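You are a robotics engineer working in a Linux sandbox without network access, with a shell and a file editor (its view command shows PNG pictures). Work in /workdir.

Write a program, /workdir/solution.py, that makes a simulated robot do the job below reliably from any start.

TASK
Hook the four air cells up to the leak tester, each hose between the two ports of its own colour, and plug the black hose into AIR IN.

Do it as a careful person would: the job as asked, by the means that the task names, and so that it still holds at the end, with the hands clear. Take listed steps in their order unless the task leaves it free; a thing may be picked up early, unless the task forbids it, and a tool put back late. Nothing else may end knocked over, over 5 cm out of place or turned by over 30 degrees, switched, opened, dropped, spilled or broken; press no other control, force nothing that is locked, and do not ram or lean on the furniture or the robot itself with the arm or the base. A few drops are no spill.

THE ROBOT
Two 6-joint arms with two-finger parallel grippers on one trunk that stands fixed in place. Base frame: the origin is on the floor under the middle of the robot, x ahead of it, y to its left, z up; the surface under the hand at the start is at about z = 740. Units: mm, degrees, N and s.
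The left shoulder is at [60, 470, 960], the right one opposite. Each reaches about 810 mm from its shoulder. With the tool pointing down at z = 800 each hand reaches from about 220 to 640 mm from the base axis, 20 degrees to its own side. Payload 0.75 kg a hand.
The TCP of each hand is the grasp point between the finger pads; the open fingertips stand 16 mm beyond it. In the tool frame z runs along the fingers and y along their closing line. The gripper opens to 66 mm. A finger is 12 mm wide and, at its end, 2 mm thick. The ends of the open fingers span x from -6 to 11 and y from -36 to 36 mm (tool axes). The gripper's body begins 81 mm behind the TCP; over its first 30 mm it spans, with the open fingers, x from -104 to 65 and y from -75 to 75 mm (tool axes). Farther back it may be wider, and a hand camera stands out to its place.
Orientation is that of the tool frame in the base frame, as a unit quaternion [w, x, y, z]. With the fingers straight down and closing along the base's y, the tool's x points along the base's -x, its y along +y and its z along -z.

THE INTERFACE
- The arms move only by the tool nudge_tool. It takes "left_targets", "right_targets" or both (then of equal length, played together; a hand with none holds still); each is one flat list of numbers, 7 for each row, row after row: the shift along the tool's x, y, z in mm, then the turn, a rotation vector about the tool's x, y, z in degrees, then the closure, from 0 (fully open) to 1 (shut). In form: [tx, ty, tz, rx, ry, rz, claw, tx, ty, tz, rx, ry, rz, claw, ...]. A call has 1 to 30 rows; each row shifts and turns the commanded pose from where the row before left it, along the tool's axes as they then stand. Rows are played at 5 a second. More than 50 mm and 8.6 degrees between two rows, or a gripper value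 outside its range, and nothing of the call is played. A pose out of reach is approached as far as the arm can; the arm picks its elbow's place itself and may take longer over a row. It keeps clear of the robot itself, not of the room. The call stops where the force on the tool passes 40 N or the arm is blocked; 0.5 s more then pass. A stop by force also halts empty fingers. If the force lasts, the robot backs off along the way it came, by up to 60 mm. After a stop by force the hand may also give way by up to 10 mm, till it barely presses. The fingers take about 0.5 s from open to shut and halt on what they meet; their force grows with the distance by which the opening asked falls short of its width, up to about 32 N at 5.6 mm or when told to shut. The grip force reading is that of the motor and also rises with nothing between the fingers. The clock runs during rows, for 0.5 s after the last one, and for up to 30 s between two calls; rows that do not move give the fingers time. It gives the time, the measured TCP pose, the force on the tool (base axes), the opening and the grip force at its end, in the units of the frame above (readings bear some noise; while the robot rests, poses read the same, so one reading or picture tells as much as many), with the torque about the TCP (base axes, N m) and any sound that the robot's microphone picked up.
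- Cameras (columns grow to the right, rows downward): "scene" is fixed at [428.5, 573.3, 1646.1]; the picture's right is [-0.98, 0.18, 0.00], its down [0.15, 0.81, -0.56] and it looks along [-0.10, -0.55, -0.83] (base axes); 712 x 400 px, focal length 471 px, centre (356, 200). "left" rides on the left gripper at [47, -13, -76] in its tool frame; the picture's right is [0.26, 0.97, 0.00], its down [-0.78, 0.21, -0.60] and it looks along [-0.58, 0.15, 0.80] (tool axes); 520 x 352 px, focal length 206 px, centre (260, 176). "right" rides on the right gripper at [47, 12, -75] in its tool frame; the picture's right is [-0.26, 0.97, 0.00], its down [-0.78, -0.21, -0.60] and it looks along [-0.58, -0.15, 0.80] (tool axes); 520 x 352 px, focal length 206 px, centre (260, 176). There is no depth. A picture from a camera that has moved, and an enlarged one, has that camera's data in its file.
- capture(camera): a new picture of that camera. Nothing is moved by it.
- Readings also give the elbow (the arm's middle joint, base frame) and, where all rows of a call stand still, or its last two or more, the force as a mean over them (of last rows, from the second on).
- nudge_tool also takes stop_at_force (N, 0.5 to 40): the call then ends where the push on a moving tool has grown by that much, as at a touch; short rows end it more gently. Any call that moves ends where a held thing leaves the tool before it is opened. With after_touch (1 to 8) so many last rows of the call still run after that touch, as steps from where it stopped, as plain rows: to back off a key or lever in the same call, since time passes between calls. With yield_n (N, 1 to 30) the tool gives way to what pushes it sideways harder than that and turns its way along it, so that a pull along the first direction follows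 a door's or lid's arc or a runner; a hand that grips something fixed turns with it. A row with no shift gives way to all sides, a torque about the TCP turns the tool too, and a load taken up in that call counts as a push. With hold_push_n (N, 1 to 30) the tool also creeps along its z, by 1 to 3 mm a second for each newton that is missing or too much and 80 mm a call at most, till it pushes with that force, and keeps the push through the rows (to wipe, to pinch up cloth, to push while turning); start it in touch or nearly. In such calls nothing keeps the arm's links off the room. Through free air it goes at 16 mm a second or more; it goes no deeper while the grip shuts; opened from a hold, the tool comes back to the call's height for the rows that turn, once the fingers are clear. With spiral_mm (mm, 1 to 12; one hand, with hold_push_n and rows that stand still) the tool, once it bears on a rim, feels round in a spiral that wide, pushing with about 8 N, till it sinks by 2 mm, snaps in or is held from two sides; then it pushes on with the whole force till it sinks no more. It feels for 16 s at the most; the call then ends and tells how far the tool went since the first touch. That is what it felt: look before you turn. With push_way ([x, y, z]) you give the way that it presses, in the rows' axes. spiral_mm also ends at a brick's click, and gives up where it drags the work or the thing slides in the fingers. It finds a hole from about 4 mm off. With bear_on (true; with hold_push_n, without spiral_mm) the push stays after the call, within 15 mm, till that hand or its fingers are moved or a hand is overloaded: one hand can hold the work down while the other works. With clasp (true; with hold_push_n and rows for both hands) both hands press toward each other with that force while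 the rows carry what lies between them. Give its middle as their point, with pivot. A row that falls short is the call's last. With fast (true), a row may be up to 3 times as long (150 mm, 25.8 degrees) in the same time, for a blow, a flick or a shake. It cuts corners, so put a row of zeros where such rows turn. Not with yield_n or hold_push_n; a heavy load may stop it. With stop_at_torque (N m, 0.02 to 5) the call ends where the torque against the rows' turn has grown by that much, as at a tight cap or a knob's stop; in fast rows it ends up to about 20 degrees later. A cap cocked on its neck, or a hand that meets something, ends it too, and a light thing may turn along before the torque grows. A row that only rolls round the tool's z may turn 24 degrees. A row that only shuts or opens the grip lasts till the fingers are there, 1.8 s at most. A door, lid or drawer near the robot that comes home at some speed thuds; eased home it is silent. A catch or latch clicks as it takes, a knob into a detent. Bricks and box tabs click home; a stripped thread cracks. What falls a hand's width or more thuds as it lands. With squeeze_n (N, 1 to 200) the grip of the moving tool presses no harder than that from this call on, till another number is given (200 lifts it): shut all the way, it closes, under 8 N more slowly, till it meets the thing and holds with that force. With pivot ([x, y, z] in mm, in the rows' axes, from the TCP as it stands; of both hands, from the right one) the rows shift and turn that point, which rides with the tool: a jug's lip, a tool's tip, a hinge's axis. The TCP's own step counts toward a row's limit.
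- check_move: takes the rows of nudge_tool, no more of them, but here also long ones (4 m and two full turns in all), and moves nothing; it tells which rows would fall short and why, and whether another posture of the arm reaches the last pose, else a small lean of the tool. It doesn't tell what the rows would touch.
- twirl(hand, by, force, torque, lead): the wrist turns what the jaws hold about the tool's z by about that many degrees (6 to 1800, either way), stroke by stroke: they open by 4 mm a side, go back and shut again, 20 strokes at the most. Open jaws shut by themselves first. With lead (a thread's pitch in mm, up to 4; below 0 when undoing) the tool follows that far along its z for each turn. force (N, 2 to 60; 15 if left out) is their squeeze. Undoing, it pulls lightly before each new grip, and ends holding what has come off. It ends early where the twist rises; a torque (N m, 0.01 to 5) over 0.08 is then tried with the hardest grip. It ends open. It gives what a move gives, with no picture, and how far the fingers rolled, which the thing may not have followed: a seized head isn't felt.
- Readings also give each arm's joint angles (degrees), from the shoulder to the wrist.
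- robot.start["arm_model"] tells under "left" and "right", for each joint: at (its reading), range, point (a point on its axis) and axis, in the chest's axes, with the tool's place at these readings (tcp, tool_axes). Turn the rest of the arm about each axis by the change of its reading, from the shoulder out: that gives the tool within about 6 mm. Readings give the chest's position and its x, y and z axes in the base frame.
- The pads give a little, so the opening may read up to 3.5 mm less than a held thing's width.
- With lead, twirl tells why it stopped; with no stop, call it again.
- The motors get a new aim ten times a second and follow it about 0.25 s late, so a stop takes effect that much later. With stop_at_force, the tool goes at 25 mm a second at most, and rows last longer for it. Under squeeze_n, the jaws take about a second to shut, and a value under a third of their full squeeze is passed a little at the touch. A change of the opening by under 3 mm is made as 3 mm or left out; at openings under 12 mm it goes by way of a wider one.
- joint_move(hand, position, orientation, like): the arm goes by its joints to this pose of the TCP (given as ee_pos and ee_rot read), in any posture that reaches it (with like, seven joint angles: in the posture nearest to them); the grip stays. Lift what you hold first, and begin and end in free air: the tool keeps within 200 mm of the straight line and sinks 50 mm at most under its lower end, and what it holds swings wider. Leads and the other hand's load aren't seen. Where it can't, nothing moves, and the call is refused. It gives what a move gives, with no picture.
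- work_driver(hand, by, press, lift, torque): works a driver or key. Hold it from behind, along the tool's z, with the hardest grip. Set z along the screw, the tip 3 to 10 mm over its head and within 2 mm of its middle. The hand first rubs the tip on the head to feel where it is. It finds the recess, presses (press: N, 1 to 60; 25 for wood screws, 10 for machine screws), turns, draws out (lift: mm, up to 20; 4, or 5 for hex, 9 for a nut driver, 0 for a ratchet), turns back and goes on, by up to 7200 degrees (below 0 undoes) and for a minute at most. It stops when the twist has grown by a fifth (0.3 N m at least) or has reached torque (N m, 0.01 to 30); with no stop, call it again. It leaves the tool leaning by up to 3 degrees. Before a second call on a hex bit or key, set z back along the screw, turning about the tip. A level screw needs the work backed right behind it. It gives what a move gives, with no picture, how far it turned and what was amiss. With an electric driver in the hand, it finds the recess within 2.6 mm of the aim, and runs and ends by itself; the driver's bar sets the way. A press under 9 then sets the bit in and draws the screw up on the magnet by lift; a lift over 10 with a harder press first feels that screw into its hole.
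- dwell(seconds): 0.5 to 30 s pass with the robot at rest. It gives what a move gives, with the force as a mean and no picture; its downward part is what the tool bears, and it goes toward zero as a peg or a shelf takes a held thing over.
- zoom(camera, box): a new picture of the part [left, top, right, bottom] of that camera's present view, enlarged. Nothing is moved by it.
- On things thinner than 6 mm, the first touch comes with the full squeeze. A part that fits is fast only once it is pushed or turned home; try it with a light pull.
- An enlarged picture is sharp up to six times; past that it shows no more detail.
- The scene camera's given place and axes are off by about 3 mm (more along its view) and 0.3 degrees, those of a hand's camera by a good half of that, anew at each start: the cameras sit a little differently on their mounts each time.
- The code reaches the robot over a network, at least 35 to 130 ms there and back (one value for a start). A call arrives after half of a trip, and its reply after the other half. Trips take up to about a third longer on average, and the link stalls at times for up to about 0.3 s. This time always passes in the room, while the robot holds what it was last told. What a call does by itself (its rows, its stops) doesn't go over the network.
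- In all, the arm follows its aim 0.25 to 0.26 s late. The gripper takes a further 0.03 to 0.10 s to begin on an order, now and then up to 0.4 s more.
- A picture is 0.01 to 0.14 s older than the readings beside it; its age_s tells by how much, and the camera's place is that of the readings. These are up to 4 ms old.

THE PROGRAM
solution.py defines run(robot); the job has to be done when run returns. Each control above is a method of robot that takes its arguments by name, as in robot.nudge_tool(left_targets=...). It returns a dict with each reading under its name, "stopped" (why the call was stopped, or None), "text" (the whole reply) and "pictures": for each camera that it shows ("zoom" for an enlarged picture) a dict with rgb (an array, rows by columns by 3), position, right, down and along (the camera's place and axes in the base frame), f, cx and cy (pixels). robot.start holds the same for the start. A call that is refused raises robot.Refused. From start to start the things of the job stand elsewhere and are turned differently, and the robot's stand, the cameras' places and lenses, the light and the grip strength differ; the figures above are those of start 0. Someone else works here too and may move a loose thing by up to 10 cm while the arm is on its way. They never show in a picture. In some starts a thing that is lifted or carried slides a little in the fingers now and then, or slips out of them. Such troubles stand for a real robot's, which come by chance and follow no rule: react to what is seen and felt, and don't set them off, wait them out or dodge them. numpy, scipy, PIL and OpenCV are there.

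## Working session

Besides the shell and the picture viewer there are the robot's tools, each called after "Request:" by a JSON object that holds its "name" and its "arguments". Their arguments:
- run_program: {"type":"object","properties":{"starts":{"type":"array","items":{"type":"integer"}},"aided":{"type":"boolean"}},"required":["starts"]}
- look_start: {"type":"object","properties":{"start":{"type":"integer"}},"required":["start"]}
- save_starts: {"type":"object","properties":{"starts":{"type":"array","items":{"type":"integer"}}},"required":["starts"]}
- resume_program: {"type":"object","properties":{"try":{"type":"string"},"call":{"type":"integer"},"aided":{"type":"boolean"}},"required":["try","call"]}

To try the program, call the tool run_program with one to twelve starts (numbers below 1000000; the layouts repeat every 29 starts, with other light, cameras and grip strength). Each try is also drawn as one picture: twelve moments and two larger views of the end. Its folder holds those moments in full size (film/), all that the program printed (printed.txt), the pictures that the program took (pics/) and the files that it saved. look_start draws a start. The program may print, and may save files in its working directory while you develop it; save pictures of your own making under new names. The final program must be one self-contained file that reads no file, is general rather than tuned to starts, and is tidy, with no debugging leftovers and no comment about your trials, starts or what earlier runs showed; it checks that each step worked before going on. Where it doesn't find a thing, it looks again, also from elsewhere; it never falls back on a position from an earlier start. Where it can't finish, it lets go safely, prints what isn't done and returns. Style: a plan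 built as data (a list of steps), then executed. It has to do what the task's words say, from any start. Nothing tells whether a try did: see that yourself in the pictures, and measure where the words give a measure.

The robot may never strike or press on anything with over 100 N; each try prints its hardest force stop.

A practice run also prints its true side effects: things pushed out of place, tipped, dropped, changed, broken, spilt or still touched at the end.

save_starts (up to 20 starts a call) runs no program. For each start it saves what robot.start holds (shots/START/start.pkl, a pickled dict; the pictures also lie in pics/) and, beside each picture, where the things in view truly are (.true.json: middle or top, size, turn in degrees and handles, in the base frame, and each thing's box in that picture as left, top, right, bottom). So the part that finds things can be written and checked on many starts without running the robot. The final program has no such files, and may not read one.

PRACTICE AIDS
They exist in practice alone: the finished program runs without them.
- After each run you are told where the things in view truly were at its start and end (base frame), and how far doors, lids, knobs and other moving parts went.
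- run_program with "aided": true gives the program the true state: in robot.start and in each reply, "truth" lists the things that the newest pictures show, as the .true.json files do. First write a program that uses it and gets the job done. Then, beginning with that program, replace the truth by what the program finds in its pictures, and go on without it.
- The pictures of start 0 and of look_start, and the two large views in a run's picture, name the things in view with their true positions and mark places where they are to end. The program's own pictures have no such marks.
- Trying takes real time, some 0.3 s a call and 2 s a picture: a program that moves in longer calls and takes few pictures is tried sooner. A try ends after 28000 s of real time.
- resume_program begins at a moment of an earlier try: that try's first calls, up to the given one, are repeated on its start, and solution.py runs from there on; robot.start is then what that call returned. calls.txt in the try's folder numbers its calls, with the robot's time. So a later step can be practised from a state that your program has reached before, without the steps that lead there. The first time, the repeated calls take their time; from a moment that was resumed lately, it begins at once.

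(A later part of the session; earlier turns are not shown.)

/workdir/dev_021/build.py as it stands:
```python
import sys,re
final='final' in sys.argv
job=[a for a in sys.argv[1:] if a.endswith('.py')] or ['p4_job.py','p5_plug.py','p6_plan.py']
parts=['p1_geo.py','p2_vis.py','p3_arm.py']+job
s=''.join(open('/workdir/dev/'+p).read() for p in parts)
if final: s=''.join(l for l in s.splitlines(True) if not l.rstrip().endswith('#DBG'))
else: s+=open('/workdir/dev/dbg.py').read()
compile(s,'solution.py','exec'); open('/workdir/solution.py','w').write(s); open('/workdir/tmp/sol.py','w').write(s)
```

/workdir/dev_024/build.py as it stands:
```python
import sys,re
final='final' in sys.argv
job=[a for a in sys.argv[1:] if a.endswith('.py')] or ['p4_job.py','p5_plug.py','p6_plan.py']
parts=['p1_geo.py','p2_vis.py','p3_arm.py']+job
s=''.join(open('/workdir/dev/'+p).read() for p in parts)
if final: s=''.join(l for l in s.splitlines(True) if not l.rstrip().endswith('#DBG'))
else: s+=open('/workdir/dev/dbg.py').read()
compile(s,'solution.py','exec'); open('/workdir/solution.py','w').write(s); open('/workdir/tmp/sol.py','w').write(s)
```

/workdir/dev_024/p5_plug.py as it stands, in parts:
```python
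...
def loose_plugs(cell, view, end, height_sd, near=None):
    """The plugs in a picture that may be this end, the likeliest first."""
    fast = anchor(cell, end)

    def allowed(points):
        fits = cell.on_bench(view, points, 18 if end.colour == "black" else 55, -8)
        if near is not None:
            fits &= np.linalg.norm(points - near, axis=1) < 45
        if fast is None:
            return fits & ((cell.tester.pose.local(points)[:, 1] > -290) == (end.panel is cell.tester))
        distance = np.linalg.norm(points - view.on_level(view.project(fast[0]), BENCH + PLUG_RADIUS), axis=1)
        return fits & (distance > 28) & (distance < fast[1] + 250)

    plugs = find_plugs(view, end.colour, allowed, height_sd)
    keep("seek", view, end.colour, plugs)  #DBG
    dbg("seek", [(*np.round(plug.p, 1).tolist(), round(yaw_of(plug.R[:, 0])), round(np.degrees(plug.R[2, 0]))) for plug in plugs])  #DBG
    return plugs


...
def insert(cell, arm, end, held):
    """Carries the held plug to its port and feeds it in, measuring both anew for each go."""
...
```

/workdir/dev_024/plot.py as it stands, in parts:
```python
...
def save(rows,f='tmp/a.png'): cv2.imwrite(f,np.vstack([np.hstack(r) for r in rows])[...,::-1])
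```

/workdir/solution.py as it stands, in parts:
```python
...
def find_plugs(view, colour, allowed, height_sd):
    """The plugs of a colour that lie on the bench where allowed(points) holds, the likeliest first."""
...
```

```bash
cd /workdir; sed -n 85,104p runs/024_start149/dbg.txt | cut -c1-170; echo ...; sed -n 175,300p runs/024_start149/dbg.txt | cut -c1-170
```

```text
held 1.00 1 [-1.12  0.37 14.59] was [-1.22 -0.   15.57] yaw -0.06 tilt 39.83 gap 14.50
align -10 [-10.31   0.01  -0.24] [0. 0.] [-6.6  8.7  5. ]
align -6.50 [-6.53 -1.17 -0.1 ] [0. 0.] [-7.7 10.8  4.7]
align -3.50 [-3.2  -0.11 -0.25] [0. 0.] [-7.3  9.7  4.4]
push 0.00 [-0.79 -0.16 -0.2 ] [-7.2 11.3  4.6] False
push 0.00 [ 0.73 -0.48  0.35] [-14.1  14.1   8. ] False
push 0.00 [ 0.84 -0.58  0.23] [-17.2  15.9   9.6] False
push 3.50 [ 4.35 -0.06  0.09] [-12.8  11.8   6.7] False
push 3.50 [6.13 0.16 0.34] [-15.8  13.3   7.3] False
push 3.50 [ 6.98 -0.07  0.15] [-19.1  13.3   8.9] False
push 7.00 [7.38 0.05 0.1 ] [-11.1  -3.8   7.5] False
push 10.50 [ 7.47 -0.27 -0.09] [-14.9   0.    6.4] False
push 14.00 [ 8.06 -0.25 -0.29] [-26.3   6.5   9.5] False
push 17.50 [ 8.85 -0.4  -0.37] [-29.6   4.    9. ] False
push 21.00 [ 9.05 -0.38 -0.22] [-31.9  10.3   5.5] False
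push 24.50 [ 9.27 -0.54 -0.26] [-36.3   8.5   5.8] False
STOP stopped in row 1 (left hand): the force on the tool passed its limit at 40 N (the readings are from after the stop); the commanded pose is now the measured one [] [4
resynced [442.06 105.88 794.46] [ 0.17 -1.3  -0.53 -0.23  0.35  0.04] [-1.2  3.3 -1.8]
push 31.50 [ 8.86  0.33 -0.28] [-1.2  3.3 -1.8] False
push 35.00 [13.04 -1.09  1.09] [-37.6   3.7   1.3] True
...
push 14.00 [ 8.04 -0.17  0.95] [ -5.6 -17.7  -5.8] False
push 17.50 [ 9.04 -0.68  1.43] [-22.2   4.7  -4. ] False
push 21.00 [10.79 -0.54  1.46] [-28.4  11.4   2.7] False
push 21.00 [11.61 -0.55  1.48] [-30.    9.2   2.4] True
  pic 49 seat
seat yellow 0.67 [-0.4   0.4   0.14] [-0.17 -0.09 -0.64]
===== rescue the yellow hose's plug for the rack 3 t 253.60
  pic 50 seek
seek [(429.2, -461.0, 748.0, -70, 1)]
===== connect the blue hose's plug for the tester 9 t 257.70
  pic 51 seek
seek [(341.7, 143.0, 748.0, 88, 0), (474.4, 310.7, 748.0, -95, -1)]
  pic 52 seek
seek [(347.0, 131.5, 745.1, 89, 1)]
GRASP left 40 0 0.00 direct ease 9.19
  pic 53 seek
seek [(347.3, 133.1, 747.0, 88, 2)]
above [-0.2  -1.16 -4.95]
down 2 [ 2.17 -0.99  0.55] [-12.2  18.3   9.9]
shut [ 2.46 -1.59  1.66] 14.50
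lifted 14.50 back 15.00
cal left 1 [ 1.31  0.15 -0.41 -0.34 -2.13  0.3 ] [-0.35 -0.14  0.31] [467.36  47.28 785.21] -1.19 res [0.35]
  pic 54 port
port [ 1.64 -0.36 -1.3 ] roll -24 room 17.82
  pic 55 held
held 0.84 1 [-0.97  0.24 15.36] was [-1.73  0.   17.4 ] yaw -0.01 tilt 38.87 gap 14.50
align -10 [-8.57 -0.13  0.01] [0. 0.] [-8.4 15.9  4.5]
align -6.50 [-5.33  0.27  0.12] [0. 0.] [-9.1 15.1  5. ]
align -3.50 [-2.07  2.19 -0.28] [0. 0.] [-7.4 11.3  4.8]
align -3 [-2.53  0.39  0.1 ] [0. 0.] [-8.2 17.9  4.4]
push 0.00 [-0.47 -0.09 -0.  ] [-9.4 15.7  4.6] False
push 0.00 [ 0.37 -0.92  0.03] [-13.1  19.4   6.8] False
push 3.50 [ 0.35 -1.23 -0.09] [-17.1  15.5   7.5] False
push 7.00 [2.95 0.03 0.43] [  6.  -23.2  -9.6] False
push 7.00 [ 5.47 -0.09  0.7 ] [-14.1  12.4   5.2] False
push 7.00 [6.44 0.05 0.61] [-18.2  17.4   5.1] False
push 10.50 [ 7.44 -0.29  0.46] [-19.4   8.5   6.3] False
push 14.00 [ 8.18 -0.39  0.31] [-26.3  17.5   7.2] False
push 17.50 [ 8.65 -0.76  0.55] [-28.   15.5   5.5] False
push 21.00 [ 8.99 -0.72  0.65] [-29.1  11.4   4. ] False
push 24.50 [ 8.89 -1.02  0.66] [-33.5  14.8   5.4] False
push 31.50 [10.1  -1.03  1.33] [-24.9 -12.5  -4.6] False
STOP stopped in row 1 (left hand): the arm was blocked; the commanded pose is now the measured one [] [440.18 -63.58 795.47]
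resynced [440.19 -63.58 795.36] [ 0.14 -1.84 -0.12 -0.46  0.12  0.08] [ 3.9 -3.9 -2.9]
push 35.00 [10.25  0.59  1.21] [ 3.9 -3.9 -2.9] False
STOP stopped in row 3 (left hand): the arm was blocked; the commanded pose is now the measured one [] [440.7  -63.6  795.77]
resynced [440.58 -63.59 795.76] [ 0.16 -1.75 -0.3  -0.32  0.34  0.01] [ 5.  -4.  -4.1]
push 38.50 [10.66  0.73  1.6 ] [ 5.  -4.  -4.1] False
  pic 56 seat
seat blue 0.70 [-1.86  0.02  0.04] [ 1.51  0.05 -1.58]
  pic 57 held
held 0.48 5 [-3.38  0.17 14.36] was [-1.53  0.   13.84] yaw -1.22 tilt 40.30 gap 14.50
push 0.00 [12.49 -0.49  0.02] [-10.6  18.7   7.6] False
push 3.50 [12.46 -0.85 -0.13] [-12.2   7.1   6.7] False
push 7.00 [12.55 -1.   -0.07] [-13.1   3.3   6.1] False
push 10.50 [12.77 -1.13 -0.05] [-13.8  -0.6   5.1] False
push 14.00 [13.24 -0.89 -0.62] [ -9.7 -14.9   3.5] False
push 17.50 [13.28 -1.03 -0.32] [-22.9   9.4   3.2] False
push 21.00 [13.26 -1.39 -0.23] [-22.9   2.1  -0.4] False
push 24.50 [12.91 -1.68 -0.57] [-11.9 -28.4 -10.9] False
push 28.00 [13.25 -1.39  0.11] [-15.5 -27.7 -13.8] False
push 31.50 [13.56 -0.79  0.8 ] [-27.5  -8.7   0.4] True
  pic 58 seat
seat blue 0.69 [-0.93  0.01 -0.38] [ 1.85  0.06 -1.67]
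===== rescue the blue hose's plug for the rack 3 t 329.80
  pic 59 seek
seek [(321.1, -493.9, 748.0, -95, -1)]
===== connect the green hose's plug for the tester 9 t 333.90
  pic 60 seek
seek [(314.7, 68.6, 748.0, 85, 2)]
  pic 61 seek
seek [(319.2, 58.4, 746.3, 83, 0)]
GRASP left 34 -10 0.00 direct ease 5.08
  pic 62 seek
seek [(319.4, 59.0, 747.0, 84, 2)]
above [-0.27  1.24  0.29]
down 2 [-1.12  0.64  0.28] [-12.8  27.8  10.8]
shut [-2.12  1.55 -0.34] 14.90
lifted 14.90 back 0.00
cal left 1 [ 1.31  0.15 -0.41 -0.34 -2.14  0.3 ] [-0.4  -0.15  0.28] [467.37  47.28 785.22] -1.19 res [0.17]
  pic 63 port
port [ 1.09 -0.18 -1.12] roll -12 room 28.97
  pic 64 held
held 0.83 1 [-1.08  0.07 15.67] was [-0.4  -0.   16.79] yaw -1.27 tilt 32.80 gap 14.90
align -10 [-9.63 -1.81  0.09] [0. 0.] [-9.5 14.5  2.8]
align -6.50 [-6.62  0.52  0.4 ] [0. 0.] [-9.  13.9  2.9]
align -3.50 [-3.34  1.1  -0.68] [0. 0.] [-10.1  14.3   3.3]
align -3 [-2.23 -1.73  1.47] [0. 0.] [-3.   4.6 -5.2]
align -3 [-0.89 -1.1   2.45] [0. 0.] [ 6.2 -8.4 -6.2]
align -2.50 [-1.59 -0.92  2.09] [0. 0.] [ 0.9 -0.5  0.1]
push 0.00 [ 0.64  0.74 -0.48] [-11.   14.3   6.3] False
push 0.00 [ 1.25 -0.83  0.06] [-13.   17.6   6.2] False
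push 3.50 [ 1.36 -0.96  0.01] [-12.3   7.6   7.1] False
push 7.00 [ 1.43 -1.05 -0.15] [ -2.7 -15.6   2.8] False
push 10.50 [ 1.44 -1.23 -0.04] [-17.2   2.3   5.2] False
align -10 [-8.97  3.05 -0.04] [0.75 0.  ] [ 10.7 -16.6  -7.3]
align -6.50 [-7.57  1.22 -0.62] [0.75 0.  ] [-8.9 13.6  4.1]
align -3.50 [-4.07  1.77 -0.75] [0.75 0.  ] [-9.  14.6  3.1]
align -3 [-2.74  1.88 -0.81] [0.75 0.  ] [-9.2 13.9  5. ]
align -3 [-2.45  0.67  0.3 ] [0.75 0.  ] [  9.4 -16.3  -7.1]
push 0.00 [ 0.42  3.22 -0.1 ] [-8.8 13.9  3.2] False
push 0.00 [ 0.62 -0.02 -2.56] [-15.2  17.7   5.1] False
push 3.50 [ 0.42 -0.16 -2.87] [  1.2 -11.8  -7.8] False
push 7.00 [ 0.28  0.36 -1.99] [  3.2 -20.4  -9.1] False
push 10.50 [ 0.39  0.28 -1.81] [-11.3  -2.4 -10.1] False
align -10 [-9.84  1.85 -1.54] [0.75 0.5 ] [ 10.9 -16.2  -7.8]
align -6.50 [-6.65  0.54 -1.1 ] [0.75 0.5 ] [-10.1  14.8   3.1]
align -3.50 [-3.78  0.51 -1.26] [0.75 0.5 ] [-9.7 15.2  4. ]
align -3 [-3.26  0.64 -1.16] [0.75 0.5 ] [  7.5 -12.5  -8.2]
align -3 [-3.46  0.36  0.5 ] [0.75 0.5 ] [  9.6 -18.2  -7.2]
push 0.00 [-1.11  1.56 -0.31] [-9.6 14.6  2.9] False
push 0.00 [ 0.52  1.57 -0.84] [-10.9  16.7   4.1] False
push 0.00 [ 0.52  0.63 -0.71] [-13.3  17.4   3.5] False
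push 3.50 [ 0.55  0.15 -0.72] [-16.5  16.4   2.6] False
push 7.00 [ 2.05 -0.03  1.48] [  5.7 -22.1  -9.8] False
push 7.00 [ 3.27 -0.    1.57] [-13.7  11.5   0.9] False
push 10.50 [ 4.69 -0.27  1.64] [-16.9   9.5   1.7] False
push 14.00 [ 7.7  -0.5   1.75] [-21.4  11.9   0.3] False
push 14.00 [ 8.95 -0.66  1.63] [-26.3  14.8   4.3] False
push 17.50 [ 9.49 -0.88  1.43] [-31.   17.3   3.5] False
push 24.50 [ 9.49 -1.18  1.23] [-16.7 -18.3  -7.3] False
push 28.00 [10.27 -1.35  1.59] [-13.5 -25.3 -10.5] False
push 31.50 [10.47 -1.55  1.85] [-35.1   0.2  -7. ] False
STOP stopped in row 1 (left hand): the arm was blocked; the commanded pose is now the measured one [] [442.35  -7.98 798.25]
resynced [442.39  -7.87 798.26] [-0.04 -1.66 -0.18 -0.33 -0.13  0.18] [-5.3 10.8 -2.8]
push 38.50 [10.8  -0.22  1.94] [-5.3 10.8 -2.8] False
```

```bash
cd /workdir; python3 - <<'E'
import sys
sys.path.insert(0,'tmp')
from ed import sub
s=open('dev/p5_plug.py').read()
a=s.index("    plugs = find_plugs(view, end.colour, allowed, height_sd)\n")
b=s.index("    return plugs\n",a)+len("    return plugs\n")
old=s[a:b]
dbg="""    plugs = find_plugs(view, end.colour, allowed, height_sd)  #DBG
"""+''.join(old.splitlines(True)[1:3])+"    return plugs  #DBG\n    return find_plugs(view, end.colour, allowed, height_sd)\n"
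open('dev/p5_plug.py','w').write(s[:a]+dbg+s[b:])
s=open('dev/p3_arm.py').read()
open('dev/p3_arm.py','w').write("\n"+s)
E
python3 dev/build.py final; python3 tmp/lint.py; grep -n "DBG\|dbg\|keep(\|print(\|open(" solution.py; python3 -m pyflakes solution.py 2>&1 | head; python3 -m pycodestyle --max-line-length=120 solution.py 2>&1 | head; sed -n 975,982p solution.py; md5sum solution.py
```

```text
undefined set()
unused ['_', '__init__', '__matmul__', '__str__', 'run']
long lines [] 1657
1652:        print("Not done: no hose is plugged in.")
1657:        print("Not done: %s (%s)." % (subject, setback))
python3.13: No module named pyflakes
python3.13: No module named pycodestyle
        distance = np.linalg.norm(points - view.on_level(view.project(fast[0]), BENCH + PLUG_RADIUS), axis=1)
        return fits & (distance > 28) & (distance < fast[1] + 250)

    return find_plugs(view, end.colour, allowed, height_sd)


def sweep(cell, panel):
    """Yields hand camera pictures that together cover the bench before a panel, from its front edge on."""
26bbfc288ee10b0f12c47440ac4451f8  solution.py
```

Request:
{"name": "run_program", "arguments": {"starts": [200]}}

```text
start 200: the program ran to its end; ended at 626 s after 531 calls; force stops 3, the hardest at 40 N; side effects: none; picture: runs/025_start200/film.png
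truly, at the start (base frame, mm): green hose middle [432.0, -307.0, 743.0]; green hose plug middle [466.0, 2.0, 748.0], turned 130.0 degrees; green hose plug middle [403.0, -620.0, 748.0], turned -1.0 degrees; red hose middle [390.0, -221.0, 743.0]; red hose plug middle [388.0, 98.0, 748.0], turned 20.0 degrees; red hose plug middle [390.0, -539.0, 748.0], turned -5.0 degrees; blue hose middle [464.0, -204.0, 745.0]; blue hose plug middle [445.0, 109.0, 748.0], turned -11.0 degrees; blue hose plug middle [554.0, -507.0, 748.0], turned 24.0 degrees; yellow hose middle [509.0, -165.0, 743.0]; yellow hose plug middle [511.0, 154.0, 748.0], turned 3.0 degrees; yellow hose plug middle [502.0, -483.0, 748.0], turned -12.0 degrees; black hose middle [427.0, 263.0, 746.0]; black hose plug middle [478.0, 204.0, 748.0], turned 62.0 degrees
truly, at the end (base frame, mm): green hose middle [434.0, -206.0, 757.0]; green hose plug middle [553.0, -3.0, 785.0], turned 89.0 degrees; green hose plug middle [553.0, -431.0, 785.0], turned -90.0 degrees; red hose middle [415.0, -77.0, 759.0]; red hose plug middle [553.0, 113.0, 785.0], turned -85.0 degrees; red hose plug middle [553.0, -263.0, 785.0], turned -88.0 degrees; blue hose middle [427.0, -197.0, 770.0]; blue hose plug middle [553.0, -61.0, 785.0], turned 88.0 degrees; blue hose plug middle [553.0, -347.0, 785.0], turned -90.0 degrees; yellow hose middle [429.0, -128.0, 759.0]; yellow hose plug middle [553.0, 55.0, 785.0], turned -89.0 degrees; yellow hose plug middle [553.0, -179.0, 785.0], turned 89.0 degrees; black hose middle [461.0, 228.0, 760.0]; black hose plug middle [553.0, 170.0, 786.0], turned 106.0 degrees
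```

View /workdir/runs/025_start200/film.png

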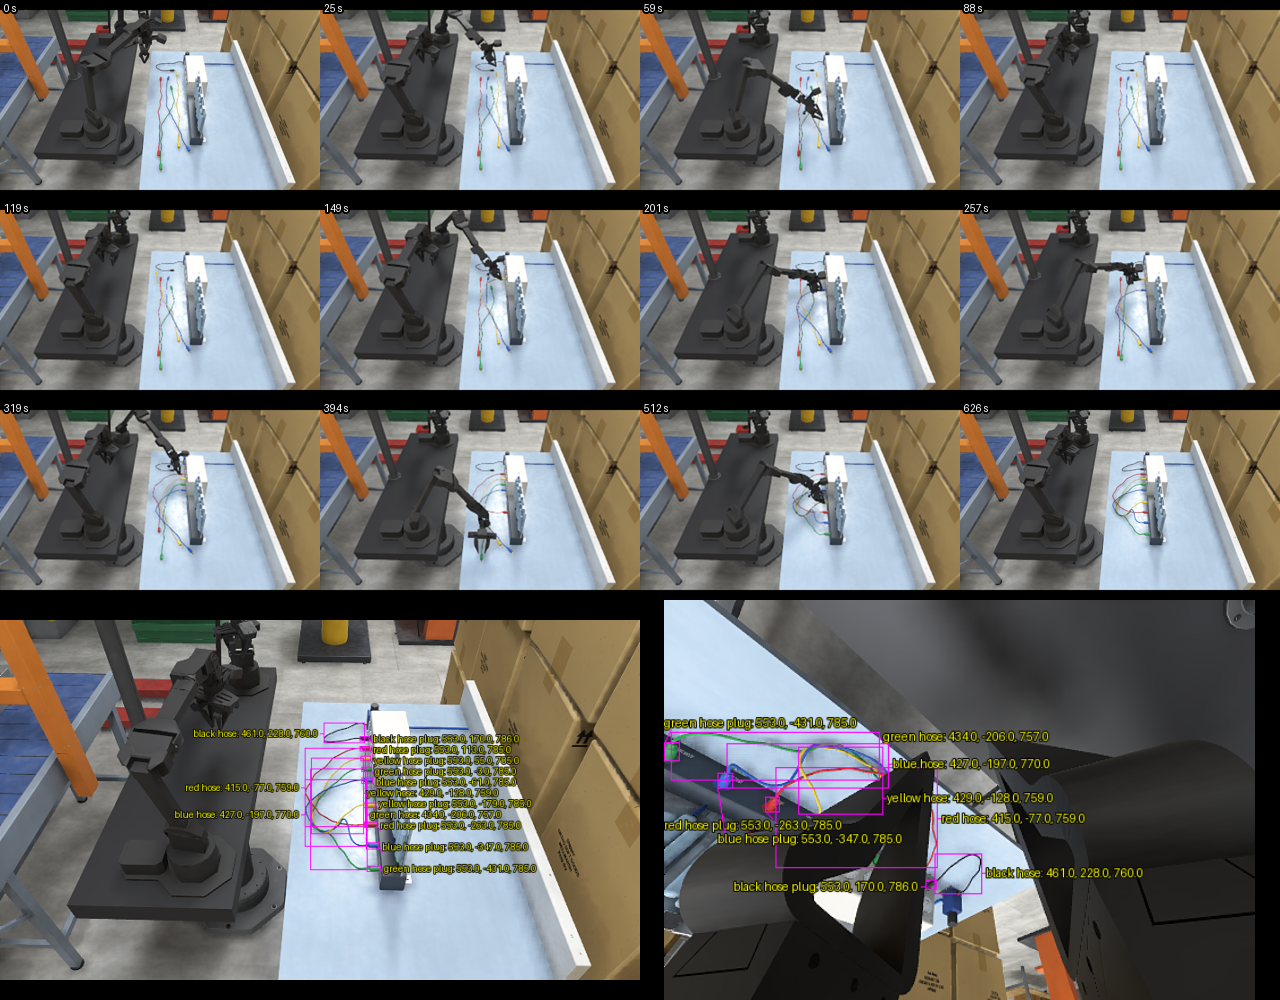

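```bash
cd /workdir; cat runs/025_start200/printed.txt; ls runs/025_start200 runs/025_start200/pics | head -20; ls runs/025_start200/pics | tail -5; grep -n -i "stop\|snap\|thud" runs/025_start200/calls.txt | head -20; tail -3 runs/025_start200/calls.txt | cut -c1-300
```

```text
runs/025_start200:
calls.txt
film
film.png
pics
printed.txt
solution.py

runs/025_start200/pics:
000_left.json
000_left.png
000_right.json
000_right.png
000_scene.json
000_scene.png
006_left.json
006_left.png
009_zoom.json
009_zoom.png
013_zoom.json
570_zoom.png
573_zoom.json
573_zoom.png
576_zoom.json
576_zoom.png
529 621.9 s nudge_tool
530 622.0 s zoom
531 625.9 s nudge_tool
```

Request:
{"name": "run_program", "arguments": {"starts": [204,206,209,210,212,214,215,217,218,219,220,221]}}

```text
start 204: the program ran to its end; ended at 801 s after 661 calls; force stops 0; side effects: none; picture: runs/026_start204/film.png
truly, at the start (base frame, mm): green hose middle [358.0, -68.0, 744.0]; green hose plug middle [433.0, 237.0, 748.0], turned 159.0 degrees; green hose plug middle [357.0, -380.0, 748.0], turned 7.0 degrees; red hose middle [394.0, -73.0, 744.0]; red hose plug middle [264.0, 186.0, 712.0], turned -91.0 degrees; red hose plug middle [378.0, -376.0, 748.0], turned 162.0 degrees; blue hose middle [485.0, -192.0, 744.0]; blue hose plug middle [533.0, 118.0, 748.0], turned -179.0 degrees; blue hose plug middle [448.0, -505.0, 748.0], turned 179.0 degrees; yellow hose middle [491.0, -114.0, 743.0]; yellow hose plug middle [455.0, 200.0, 748.0], turned 5.0 degrees; yellow hose plug middle [530.0, -426.0, 748.0], turned -11.0 degrees; black hose middle [427.0, 327.0, 746.0]; black hose plug middle [478.0, 269.0, 748.0], turned 56.0 degrees
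truly, at the end (base frame, mm): green hose middle [426.0, -163.0, 759.0]; green hose plug middle [553.0, 47.0, 785.0], turned 87.0 degrees; green hose plug middle [553.0, -381.0, 785.0], turned -96.0 degrees; red hose middle [481.0, 4.0, 757.0]; red hose plug middle [553.0, 163.0, 785.0], turned 92.0 degrees; red hose plug middle [553.0, -213.0, 785.0], turned 87.0 degrees; blue hose middle [407.0, -145.0, 758.0]; blue hose plug middle [553.0, -11.0, 785.0], turned -89.0 degrees; blue hose plug middle [553.0, -297.0, 785.0], turned 90.0 degrees; yellow hose middle [395.0, -15.0, 757.0]; yellow hose plug middle [553.0, 105.0, 785.0], turned 86.0 degrees; yellow hose plug middle [553.0, -129.0, 785.0], turned 71.0 degrees; black hose middle [461.0, 279.0, 758.0]; black hose plug middle [553.0, 221.0, 785.0], turned 93.0 degrees

start 206: the program ran to its end; ended at 638 s after 538 calls; force stops 1, the hardest at 40 N; side effects: none; picture: runs/026_start206/film.png
truly, at the start (base frame, mm): green hose middle [473.0, -216.0, 743.0]; green hose plug middle [531.0, 95.0, 748.0], turned -13.0 degrees; green hose plug middle [441.0, -532.0, 748.0], turned -13.0 degrees; red hose middle [363.0, -86.0, 743.0]; red hose plug middle [333.0, 231.0, 748.0], turned 22.0 degrees; red hose plug middle [403.0, -402.0, 748.0], turned 118.0 degrees; blue hose middle [404.0, -160.0, 743.0]; blue hose plug middle [432.0, 157.0, 748.0], turned -3.0 degrees; blue hose plug middle [371.0, -477.0, 748.0], turned -9.0 degrees; yellow hose middle [503.0, -112.0, 744.0]; yellow hose plug middle [505.0, 203.0, 748.0], turned -14.0 degrees; yellow hose plug middle [521.0, -427.0, 748.0], turned -2.0 degrees; black hose middle [428.0, 338.0, 746.0]; black hose plug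 middle [483.0, 298.0, 748.0], turned 69.0 degrees
truly, at the end (base frame, mm): green hose middle [442.0, -187.0, 762.0]; green hose plug middle [552.0, 46.0, 785.0], turned -86.0 degrees; green hose plug middle [552.0, -382.0, 785.0], turned -84.0 degrees; red hose middle [415.0, -25.0, 757.0]; red hose plug middle [553.0, 163.0, 785.0], turned 87.0 degrees; red hose plug middle [553.0, -213.0, 785.0], turned -88.0 degrees; blue hose middle [400.0, -139.0, 759.0]; blue hose plug middle [553.0, -11.0, 785.0], turned -89.0 degrees; blue hose plug middle [553.0, -297.0, 785.0], turned 42.0 degrees; yellow hose middle [407.0, -56.0, 762.0]; yellow hose plug middle [553.0, 105.0, 785.0], turned -88.0 degrees; yellow hose plug middle [553.0, -129.0, 785.0], turned 90.0 degrees; black hose middle [462.0, 277.0, 757.0]; black hose plug middle [553.0, 221.0, 785.0], turned 87.0 degrees

start 209: the program ran to its end; ended at 650 s after 555 calls; force stops 2, the hardest at 40 N; side effects: none; picture: runs/026_start209/film.png
truly, at the start (base frame, mm): green hose middle [375.0, -340.0, 744.0]; green hose plug middle [311.0, -29.0, 748.0], turned 7.0 degrees; green hose plug middle [426.0, -655.0, 748.0], turned 9.0 degrees; red hose middle [343.0, -175.0, 743.0]; red hose plug middle [342.0, 140.0, 748.0], turned 155.0 degrees; red hose plug middle [345.0, -491.0, 748.0], turned -7.0 degrees; blue hose middle [446.0, -297.0, 744.0]; blue hose plug middle [342.0, -2.0, 748.0], turned -130.0 degrees; blue hose plug middle [487.0, -612.0, 748.0], turned -168.0 degrees; yellow hose middle [393.0, -189.0, 743.0]; yellow hose plug middle [397.0, 124.0, 748.0], turned -1.0 degrees; yellow hose plug middle [449.0, -498.0, 748.0], turned 8.0 degrees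; black hose middle [384.0, 246.0, 746.0]; black hose plug middle [447.0, 207.0, 748.0], turned 57.0 degrees
truly, at the end (base frame, mm): green hose middle [376.0, -266.0, 760.0]; green hose plug middle [503.0, -53.0, 785.0], turned -86.0 degrees; green hose plug middle [502.0, -481.0, 785.0], turned 88.0 degrees; red hose middle [368.0, -114.0, 760.0]; red hose plug middle [503.0, 63.0, 785.0], turned 39.0 degrees; red hose plug middle [503.0, -313.0, 785.0], turned -89.0 degrees; blue hose middle [353.0, -266.0, 757.0]; blue hose plug middle [503.0, -111.0, 785.0], turned 87.0 degrees; blue hose plug middle [503.0, -397.0, 785.0], turned -89.0 degrees; yellow hose middle [346.0, -105.0, 756.0]; yellow hose plug middle [502.0, 5.0, 785.0], turned -59.0 degrees; yellow hose plug middle [503.0, -229.0, 785.0], turned -88.0 degrees; black hose middle [412.0, 177.0, 758.0]; black hose plug middle [503.0, 121.0, 785.0], turned -119.0 degrees

start 210: the program ran to its end; ended at 618 s after 529 calls; force stops 0; side effects: none; picture: runs/026_start210/film.png
truly, at the start (base frame, mm): green hose middle [302.0, -258.0, 743.0]; green hose plug middle [290.0, 61.0, 748.0], turned 5.0 degrees; green hose plug middle [310.0, -576.0, 748.0], turned -2.0 degrees; red hose middle [319.0, -126.0, 743.0]; red hose plug middle [307.0, 192.0, 748.0], turned 15.0 degrees; red hose plug middle [327.0, -444.0, 748.0], turned -7.0 degrees; blue hose middle [469.0, -262.0, 743.0]; blue hose plug middle [478.0, 56.0, 748.0], turned -5.0 degrees; blue hose plug middle [468.0, -581.0, 748.0], turned -1.0 degrees; yellow hose middle [439.0, -178.0, 743.0]; yellow hose plug middle [457.0, 140.0, 748.0], turned -6.0 degrees; yellow hose plug middle [416.0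, -496.0, 748.0], turned -7.0 degrees; black hose middle [381.0, 275.0, 746.0]; black hose plug middle [439.0, 211.0, 748.0], turned 41.0 degrees
truly, at the end (base frame, mm): green hose middle [377.0, -212.0, 758.0]; green hose plug middle [502.0, -3.0, 785.0], turned 83.0 degrees; green hose plug middle [503.0, -431.0, 785.0], turned 89.0 degrees; red hose middle [364.0, -74.0, 759.0]; red hose plug middle [503.0, 113.0, 785.0], turned -58.0 degrees; red hose plug middle [503.0, -263.0, 785.0], turned -90.0 degrees; blue hose middle [351.0, -217.0, 757.0]; blue hose plug middle [503.0, -61.0, 785.0], turned 87.0 degrees; blue hose plug middle [503.0, -347.0, 785.0], turned -89.0 degrees; yellow hose middle [353.0, -97.0, 758.0]; yellow hose plug middle [503.0, 55.0, 785.0], turned -80.0 degrees; yellow hose plug middle [503.0, -179.0, 785.0], turned -89.0 degrees; black hose middle [411.0, 228.0, 757.0]; black hose plug middle [503.0, 171.0, 785.0], turned 87.0 degrees

start 212: the program ran to its end; ended at 698 s after 578 calls; force stops 4, the hardest at 40 N; side effects: none; picture: runs/026_start212/film.png
truly, at the start (base frame, mm): green hose middle [309.0, -202.0, 743.0]; green hose plug middle [313.0, 107.0, 748.0], turned -18.0 degrees; green hose plug middle [357.0, -513.0, 748.0], turned -1.0 degrees; red hose middle [352.0, -111.0, 744.0]; red hose plug middle [342.0, 207.0, 748.0], turned 7.0 degrees; red hose plug middle [336.0, -427.0, 748.0], turned 37.0 degrees; blue hose middle [408.0, -198.0, 743.0]; blue hose plug middle [406.0, 121.0, 748.0], turned 2.0 degrees; blue hose plug middle [406.0, -516.0, 748.0], turned -1.0 degrees; yellow hose middle [492.0, -166.0, 743.0]; yellow hose plug middle [480.0, 153.0, 748.0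], turned 5.0 degrees; yellow hose plug middle [500.0, -484.0, 748.0], turned -2.0 degrees; black hose middle [378.0, 326.0, 746.0]; black hose plug middle [431.0, 271.0, 748.0], turned 57.0 degrees
truly, at the end (base frame, mm): green hose middle [379.0, -168.0, 757.0]; green hose plug middle [503.0, 47.0, 785.0], turned -81.0 degrees; green hose plug middle [502.0, -381.0, 784.0], turned -87.0 degrees; red hose middle [365.0, -20.0, 758.0]; red hose plug middle [503.0, 163.0, 785.0], turned 86.0 degrees; red hose plug middle [503.0, -213.0, 785.0], turned -89.0 degrees; blue hose middle [360.0, -123.0, 758.0]; blue hose plug middle [503.0, -11.0, 785.0], turned -76.0 degrees; blue hose plug middle [502.0, -297.0, 785.0], turned -88.0 degrees; yellow hose middle [356.0, -36.0, 756.0]; yellow hose plug middle [503.0, 105.0, 785.0], turned 76.0 degrees; yellow hose plug middle [503.0, -129.0, 784.0], turned 86.0 degrees; black hose middle [411.0, 279.0, 758.0]; black hose plug middle [503.0, 221.0, 785.0], turned 91.0 degrees

start 214: the program ran to its end; ended at 696 s after 567 calls; force stops 0; side effects: none; picture: runs/026_start214/film.png
truly, at the start (base frame, mm): green hose middle [367.0, -222.0, 744.0]; green hose plug middle [415.0, 90.0, 748.0], turned 175.0 degrees; green hose plug middle [322.0, -536.0, 748.0], turned -116.0 degrees; red hose middle [312.0, -59.0, 743.0]; red hose plug middle [287.0, 258.0, 748.0], turned 20.0 degrees; red hose plug middle [312.0, -376.0, 748.0], turned -43.0 degrees; blue hose middle [488.0, -205.0, 743.0]; blue hose plug middle [501.0, 114.0, 748.0], turned -1.0 degrees; blue hose plug middle [471.0, -523.0, 748.0], turned -4.0 degrees; yellow hose middle [385.0, -88.0, 743.0]; yellow hose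 plug middle [350.0, 226.0, 748.0], turned 6.0 degrees; yellow hose plug middle [425.0, -400.0, 748.0], turned -6.0 degrees; black hose middle [378.0, 325.0, 746.0]; black hose plug middle [431.0, 265.0, 748.0], turned 53.0 degrees
truly, at the end (base frame, mm): green hose middle [376.0, -166.0, 760.0]; green hose plug middle [503.0, 47.0, 785.0], turned 89.0 degrees; green hose plug middle [503.0, -381.0, 785.0], turned -90.0 degrees; red hose middle [367.0, -12.0, 758.0]; red hose plug middle [503.0, 163.0, 785.0], turned 86.0 degrees; red hose plug middle [503.0, -213.0, 785.0], turned -88.0 degrees; blue hose middle [365.0, -185.0, 759.0]; blue hose plug middle [503.0, -11.0, 785.0], turned 79.0 degrees; blue hose plug middle [502.0, -297.0, 785.0], turned -89.0 degrees; yellow hose middle [346.0, -15.0, 757.0]; yellow hose plug middle [503.0, 105.0, 785.0], turned 65.0 degrees; yellow hose plug middle [503.0, -129.0, 785.0], turned -86.0 degrees; black hose middle [411.0, 279.0, 758.0]; black hose plug middle [503.0, 221.0, 785.0], turned 91.0 degrees

start 215: the program ran to its end; ended at 574 s after 513 calls; force stops 0; side effects: none; picture: runs/026_start215/film.png
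truly, at the start (base frame, mm): green hose middle [362.0, -60.0, 743.0]; green hose plug middle [360.0, 259.0, 748.0], turned 3.0 degrees; green hose plug middle [360.0, -378.0, 748.0], turned -4.0 degrees; red hose middle [401.0, -37.0, 743.0]; red hose plug middle [403.0, 282.0, 748.0], turned 13.0 degrees; red hose plug middle [395.0, -355.0, 748.0], turned -9.0 degrees; blue hose middle [442.0, -134.0, 743.0]; blue hose plug middle [463.0, 183.0, 748.0], turned -3.0 degrees; blue hose plug middle [415.0, -452.0, 748.0], turned -6.0 degrees; yellow hose middle [517.0, -100.0, 743.0]; yellow hose plug middle [525.0, 218.0, 748.0], turned 1.0 degrees; yellow hose plug middle [504.0, -418.0, 748.0], turned -6.0 degrees; black hose middle [447.0, 353.0, 746.0]; black hose plug middle [528.0, 304.0, 748.0], turned 32.0 degrees
truly, at the end (base frame, mm): green hose middle [427.0, -114.0, 759.0]; green hose plug middle [553.0, 97.0, 785.0], turned -79.0 degrees; green hose plug middle [552.0, -331.0, 785.0], turned -91.0 degrees; red hose middle [414.0, 30.0, 759.0]; red hose plug middle [553.0, 213.0, 785.0], turned 87.0 degrees; red hose plug middle [553.0, -163.0, 785.0], turned -87.0 degrees; blue hose middle [404.0, -83.0, 758.0]; blue hose plug middle [553.0, 39.0, 785.0], turned -72.0 degrees; blue hose plug middle [553.0, -247.0, 785.0], turned -87.0 degrees; yellow hose middle [410.0, -8.0, 758.0]; yellow hose plug middle [553.0, 155.0, 785.0], turned -83.0 degrees; yellow hose plug middle [553.0, -79.0, 785.0], turned 99.0 degrees; black hose middle [461.0, 329.0, 755.0]; black hose plug middle [552.0, 271.0, 785.0], turned 87.0 degrees

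start 217: the program ran to its end; ended at 736 s after 602 calls; force stops 2, the hardest at 40 N; side effects: none; picture: runs/026_start217/film.png
truly, at the start (base frame, mm): green hose middle [441.0, -164.0, 743.0]; green hose plug middle [466.0, 153.0, 748.0], turned -1.0 degrees; green hose plug middle [413.0, -482.0, 748.0], turned -9.0 degrees; red hose middle [366.0, -33.0, 743.0]; red hose plug middle [339.0, 284.0, 748.0], turned 18.0 degrees; red hose plug middle [390.0, -351.0, 748.0], turned -4.0 degrees; blue hose middle [475.0, -70.0, 746.0]; blue hose plug middle [529.0, 234.0, 748.0], turned -177.0 degrees; blue hose plug middle [450.0, -378.0, 748.0], turned 178.0 degrees; yellow hose middle [479.0, -97.0, 743.0]; yellow hose plug middle [493.0, 219.0, 748.0], turned -13.0 degrees; yellow hose plug middle [478.0, -415.0, 748.0], turned -6.0 degrees; black hose middle [444.0, 358.0, 746.0]; black hose plug middle [522.0, 305.0, 748.0], turned 43.0 degrees
truly, at the end (base frame, mm): green hose middle [429.0, -115.0, 758.0]; green hose plug middle [553.0, 97.0, 785.0], turned 86.0 degrees; green hose plug middle [553.0, -331.0, 785.0], turned -90.0 degrees; red hose middle [417.0, 28.0, 756.0]; red hose plug middle [553.0, 213.0, 785.0], turned 86.0 degrees; red hose plug middle [553.0, -163.0, 785.0], turned -89.0 degrees; blue hose middle [418.0, -135.0, 757.0]; blue hose plug middle [553.0, 39.0, 785.0], turned 88.0 degrees; blue hose plug middle [553.0, -247.0, 785.0], turned -88.0 degrees; yellow hose middle [396.0, 29.0, 757.0]; yellow hose plug middle [554.0, 155.0, 785.0], turned -68.0 degrees; yellow hose plug middle [553.0, -79.0, 785.0], turned -85.0 degrees; black hose middle [462.0, 328.0, 755.0]; black hose plug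 middle [553.0, 271.0, 785.0], turned 91.0 degrees

start 218: the program ran to its end; ended at 893 s after 721 calls; force stops 0; side effects: none; picture: runs/026_start218/film.png
truly, at the start (base frame, mm): green hose middle [407.0, -173.0, 747.0]; green hose plug middle [545.0, 105.0, 753.0], turned 164.0 degrees; green hose plug middle [371.0, -481.0, 748.0], turned -173.0 degrees; red hose middle [363.0, -26.0, 743.0]; red hose plug middle [334.0, 290.0, 748.0], turned 48.0 degrees; red hose plug middle [392.0, -340.0, 748.0], turned -71.0 degrees; blue hose middle [509.0, -234.0, 743.0]; blue hose plug middle [527.0, 73.0, 748.0], turned 14.0 degrees; blue hose plug middle [501.0, -544.0, 748.0], turned 16.0 degrees; yellow hose middle [508.0, -143.0, 744.0]; yellow hose plug middle [468.0, 171.0, 748.0], turned 6.0 degrees; yellow hose plug middle [545.0, -457.0, 748.0], turned 0.0 degrees; black hose middle [434.0, 336.0, 746.0]; black hose plug middle [498.0, 299.0, 748.0], turned 63.0 degrees
truly, at the end (base frame, mm): green hose middle [427.0, -168.0, 759.0]; green hose plug middle [553.0, 47.0, 785.0], turned -80.0 degrees; green hose plug middle [552.0, -381.0, 785.0], turned -89.0 degrees; red hose middle [414.0, -21.0, 759.0]; red hose plug middle [553.0, 163.0, 785.0], turned 87.0 degrees; red hose plug middle [553.0, -213.0, 785.0], turned -88.0 degrees; blue hose middle [401.0, -163.0, 757.0]; blue hose plug middle [552.0, -11.0, 785.0], turned 89.0 degrees; blue hose plug middle [553.0, -297.0, 785.0], turned -91.0 degrees; yellow hose middle [398.0, -36.0, 758.0]; yellow hose plug middle [553.0, 105.0, 785.0], turned -88.0 degrees; yellow hose plug middle [553.0, -129.0, 785.0], turned 88.0 degrees; black hose middle [462.0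, 276.0, 757.0]; black hose plug middle [553.0, 221.0, 785.0], turned 91.0 degrees

start 219: the program ran to its end; ended at 652 s after 560 calls; force stops 2, the hardest at 40 N; side effects: none; picture: runs/026_start219/film.png
truly, at the start (base frame, mm): green hose middle [321.0, -178.0, 743.0]; green hose plug middle [306.0, 140.0, 748.0], turned 6.0 degrees; green hose plug middle [331.0, -496.0, 748.0], turned -2.0 degrees; red hose middle [403.0, -206.0, 743.0]; red hose plug middle [326.0, 103.0, 748.0], turned 31.0 degrees; red hose plug middle [457.0, -520.0, 748.0], turned 2.0 degrees; blue hose middle [389.0, -112.0, 744.0]; blue hose plug middle [387.0, 203.0, 748.0], turned -170.0 degrees; blue hose plug middle [397.0, -426.0, 748.0], turned -163.0 degrees; yellow hose middle [459.0, -105.0, 744.0]; yellow hose plug middle [484.0, 212.0, 748.0], turned 1.0 degrees; yellow hose plug middle [406.0, -415.0, 761.0], turned -142.0 degrees; black hose middle [397.0, 318.0, 746.0]; black hose plug middle [479.0, 288.0, 748.0], turned 57.0 degrees
truly, at the end (base frame, mm): green hose middle [400.0, -142.0, 763.0]; green hose plug middle [502.0, 47.0, 785.0], turned 83.0 degrees; green hose plug middle [503.0, -381.0, 785.0], turned -89.0 degrees; red hose middle [365.0, -23.0, 757.0]; red hose plug middle [503.0, 163.0, 785.0], turned 55.0 degrees; red hose plug middle [503.0, -213.0, 785.0], turned -89.0 degrees; blue hose middle [354.0, -133.0, 757.0]; blue hose plug middle [503.0, -11.0, 785.0], turned -86.0 degrees; blue hose plug middle [503.0, -297.0, 785.0], turned -87.0 degrees; yellow hose middle [361.0, -61.0, 759.0]; yellow hose plug middle [503.0, 105.0, 785.0], turned 88.0 degrees; yellow hose plug middle [503.0, -129.0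, 784.0], turned -83.0 degrees; black hose middle [412.0, 279.0, 754.0]; black hose plug middle [503.0, 221.0, 784.0], turned 83.0 degrees

start 220: the program ran to its end; ended at 677 s after 566 calls; force stops 0; side effects: none; picture: runs/026_start220/film.png
truly, at the start (base frame, mm): green hose middle [349.0, -102.0, 743.0]; green hose plug middle [335.0, 216.0, 748.0], turned 5.0 degrees; green hose plug middle [358.0, -421.0, 748.0], turned -2.0 degrees; red hose middle [382.0, -175.0, 743.0]; red hose plug middle [394.0, 144.0, 748.0], turned 11.0 degrees; red hose plug middle [367.0, -493.0, 748.0], turned -11.0 degrees; blue hose middle [478.0, -166.0, 744.0]; blue hose plug middle [541.0, 139.0, 748.0], turned 1.0 degrees; blue hose plug middle [443.0, -475.0, 748.0], turned 8.0 degrees; yellow hose middle [501.0, -164.0, 743.0]; yellow hose plug middle [501.0, 155.0, 748.0], turned -5.0 degrees; yellow hose plug middle [503.0, -483.0, 748.0], turned -4.0 degrees; black hose middle [422.0, 300.0, 746.0]; black hose plug middle [459.0, 240.0, 748.0], turned 53.0 degrees
truly, at the end (base frame, mm): green hose middle [427.0, -216.0, 757.0]; green hose plug middle [553.0, -3.0, 785.0], turned -87.0 degrees; green hose plug middle [553.0, -431.0, 785.0], turned -92.0 degrees; red hose middle [414.0, -76.0, 759.0]; red hose plug middle [553.0, 113.0, 785.0], turned 77.0 degrees; red hose plug middle [553.0, -263.0, 785.0], turned -89.0 degrees; blue hose middle [404.0, -184.0, 757.0]; blue hose plug middle [553.0, -61.0, 785.0], turned 88.0 degrees; blue hose plug middle [552.0, -347.0, 785.0], turned -90.0 degrees; yellow hose middle [397.0, -83.0, 757.0]; yellow hose plug middle [553.0, 55.0, 785.0], turned -79.0 degrees; yellow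 hose plug middle [553.0, -179.0, 785.0], turned -88.0 degrees; black hose middle [461.0, 230.0, 758.0]; black hose plug middle [553.0, 171.0, 785.0], turned 87.0 degrees

start 221: the program ran to its end; ended at 618 s after 527 calls; force stops 1, the hardest at 40 N; side effects: none; picture: runs/026_start221/film.png
truly, at the start (base frame, mm): green hose middle [327.0, -220.0, 745.0]; green hose plug middle [290.0, 95.0, 748.0], turned 3.0 degrees; green hose plug middle [365.0, -533.0, 748.0], turned -3.0 degrees; red hose middle [329.0, -169.0, 744.0]; red hose plug middle [352.0, 145.0, 748.0], turned 83.0 degrees; red hose plug middle [316.0, -484.0, 748.0], turned -180.0 degrees; blue hose middle [349.0, -124.0, 744.0]; blue hose plug middle [309.0, 192.0, 748.0], turned -175.0 degrees; blue hose plug middle [379.0, -441.0, 748.0], turned -177.0 degrees; yellow hose middle [455.0, -144.0, 743.0]; yellow hose plug middle [454.0, 174.0, 748.0], turned 3.0 degrees; yellow hose plug middle [453.0, -463.0, 748.0], turned -4.0 degrees; black hose middle [376.0, 332.0, 746.0]; black hose plug middle [424.0, 271.0, 748.0], turned 53.0 degrees
truly, at the end (base frame, mm): green hose middle [392.0, -150.0, 760.0]; green hose plug middle [503.0, 47.0, 785.0], turned -88.0 degrees; green hose plug middle [503.0, -381.0, 785.0], turned -90.0 degrees; red hose middle [368.0, -27.0, 757.0]; red hose plug middle [502.0, 163.0, 785.0], turned 87.0 degrees; red hose plug middle [503.0, -213.0, 785.0], turned -90.0 degrees; blue hose middle [355.0, -128.0, 758.0]; blue hose plug middle [503.0, -11.0, 785.0], turned -83.0 degrees; blue hose plug middle [503.0, -297.0, 785.0], turned -89.0 degrees; yellow hose middle [379.0, -68.0, 757.0]; yellow hose plug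 middle [503.0, 105.0, 785.0], turned -84.0 degrees; yellow hose plug middle [502.0, -129.0, 785.0], turned -81.0 degrees; black hose middle [411.0, 279.0, 758.0]; black hose plug middle [504.0, 221.0, 785.0], turned 91.0 degrees
```

```bash
cd /workdir; md5sum solution.py runs/026_start*/solution.py | awk '{print $1}' | sort | uniq -c; ls -d runs/02[5-9]*; wc -c runs/026_start*/printed.txt
python3 - <<'E'
from PIL import Image
import glob
fs=sorted(glob.glob('/workdir/runs/026_start*/film.png'))
W=Image.new('RGB',(4*480,3*270))
for i,f in enumerate(fs):
    im=Image.open(f).convert('RGB').crop((0,620,640,980)).resize((480,270))
    W.paste(im,((i%4)*480,(i//4)*270))
W.save('/workdir/tmp/ends026.png')
E
ls runs/026_start204/film
```

```text
     13 26bbfc288ee10b0f12c47440ac4451f8
runs/025_start200
runs/026_start204
runs/026_start206
runs/026_start209
runs/026_start210
runs/026_start212
runs/026_start214
runs/026_start215
runs/026_start217
runs/026_start218
runs/026_start219
runs/026_start220
runs/026_start221
0 runs/026_start204/printed.txt
0 runs/026_start206/printed.txt
0 runs/026_start209/printed.txt
0 runs/026_start210/printed.txt
0 runs/026_start212/printed.txt
0 runs/026_start214/printed.txt
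0 runs/026_start215/printed.txt
0 runs/026_start217/printed.txt
0 runs/026_start218/printed.txt
0 runs/026_start219/printed.txt
0 runs/026_start220/printed.txt
0 runs/026_start221/printed.txt
0 total
00_0s.png
01_39s.png
02_65s.png
03_100s.png
04_147s.png
05_187s.png
06_267s.png
07_336s.png
08_466s.png
09_642s.png
10_713s.png
11_801s.png
```

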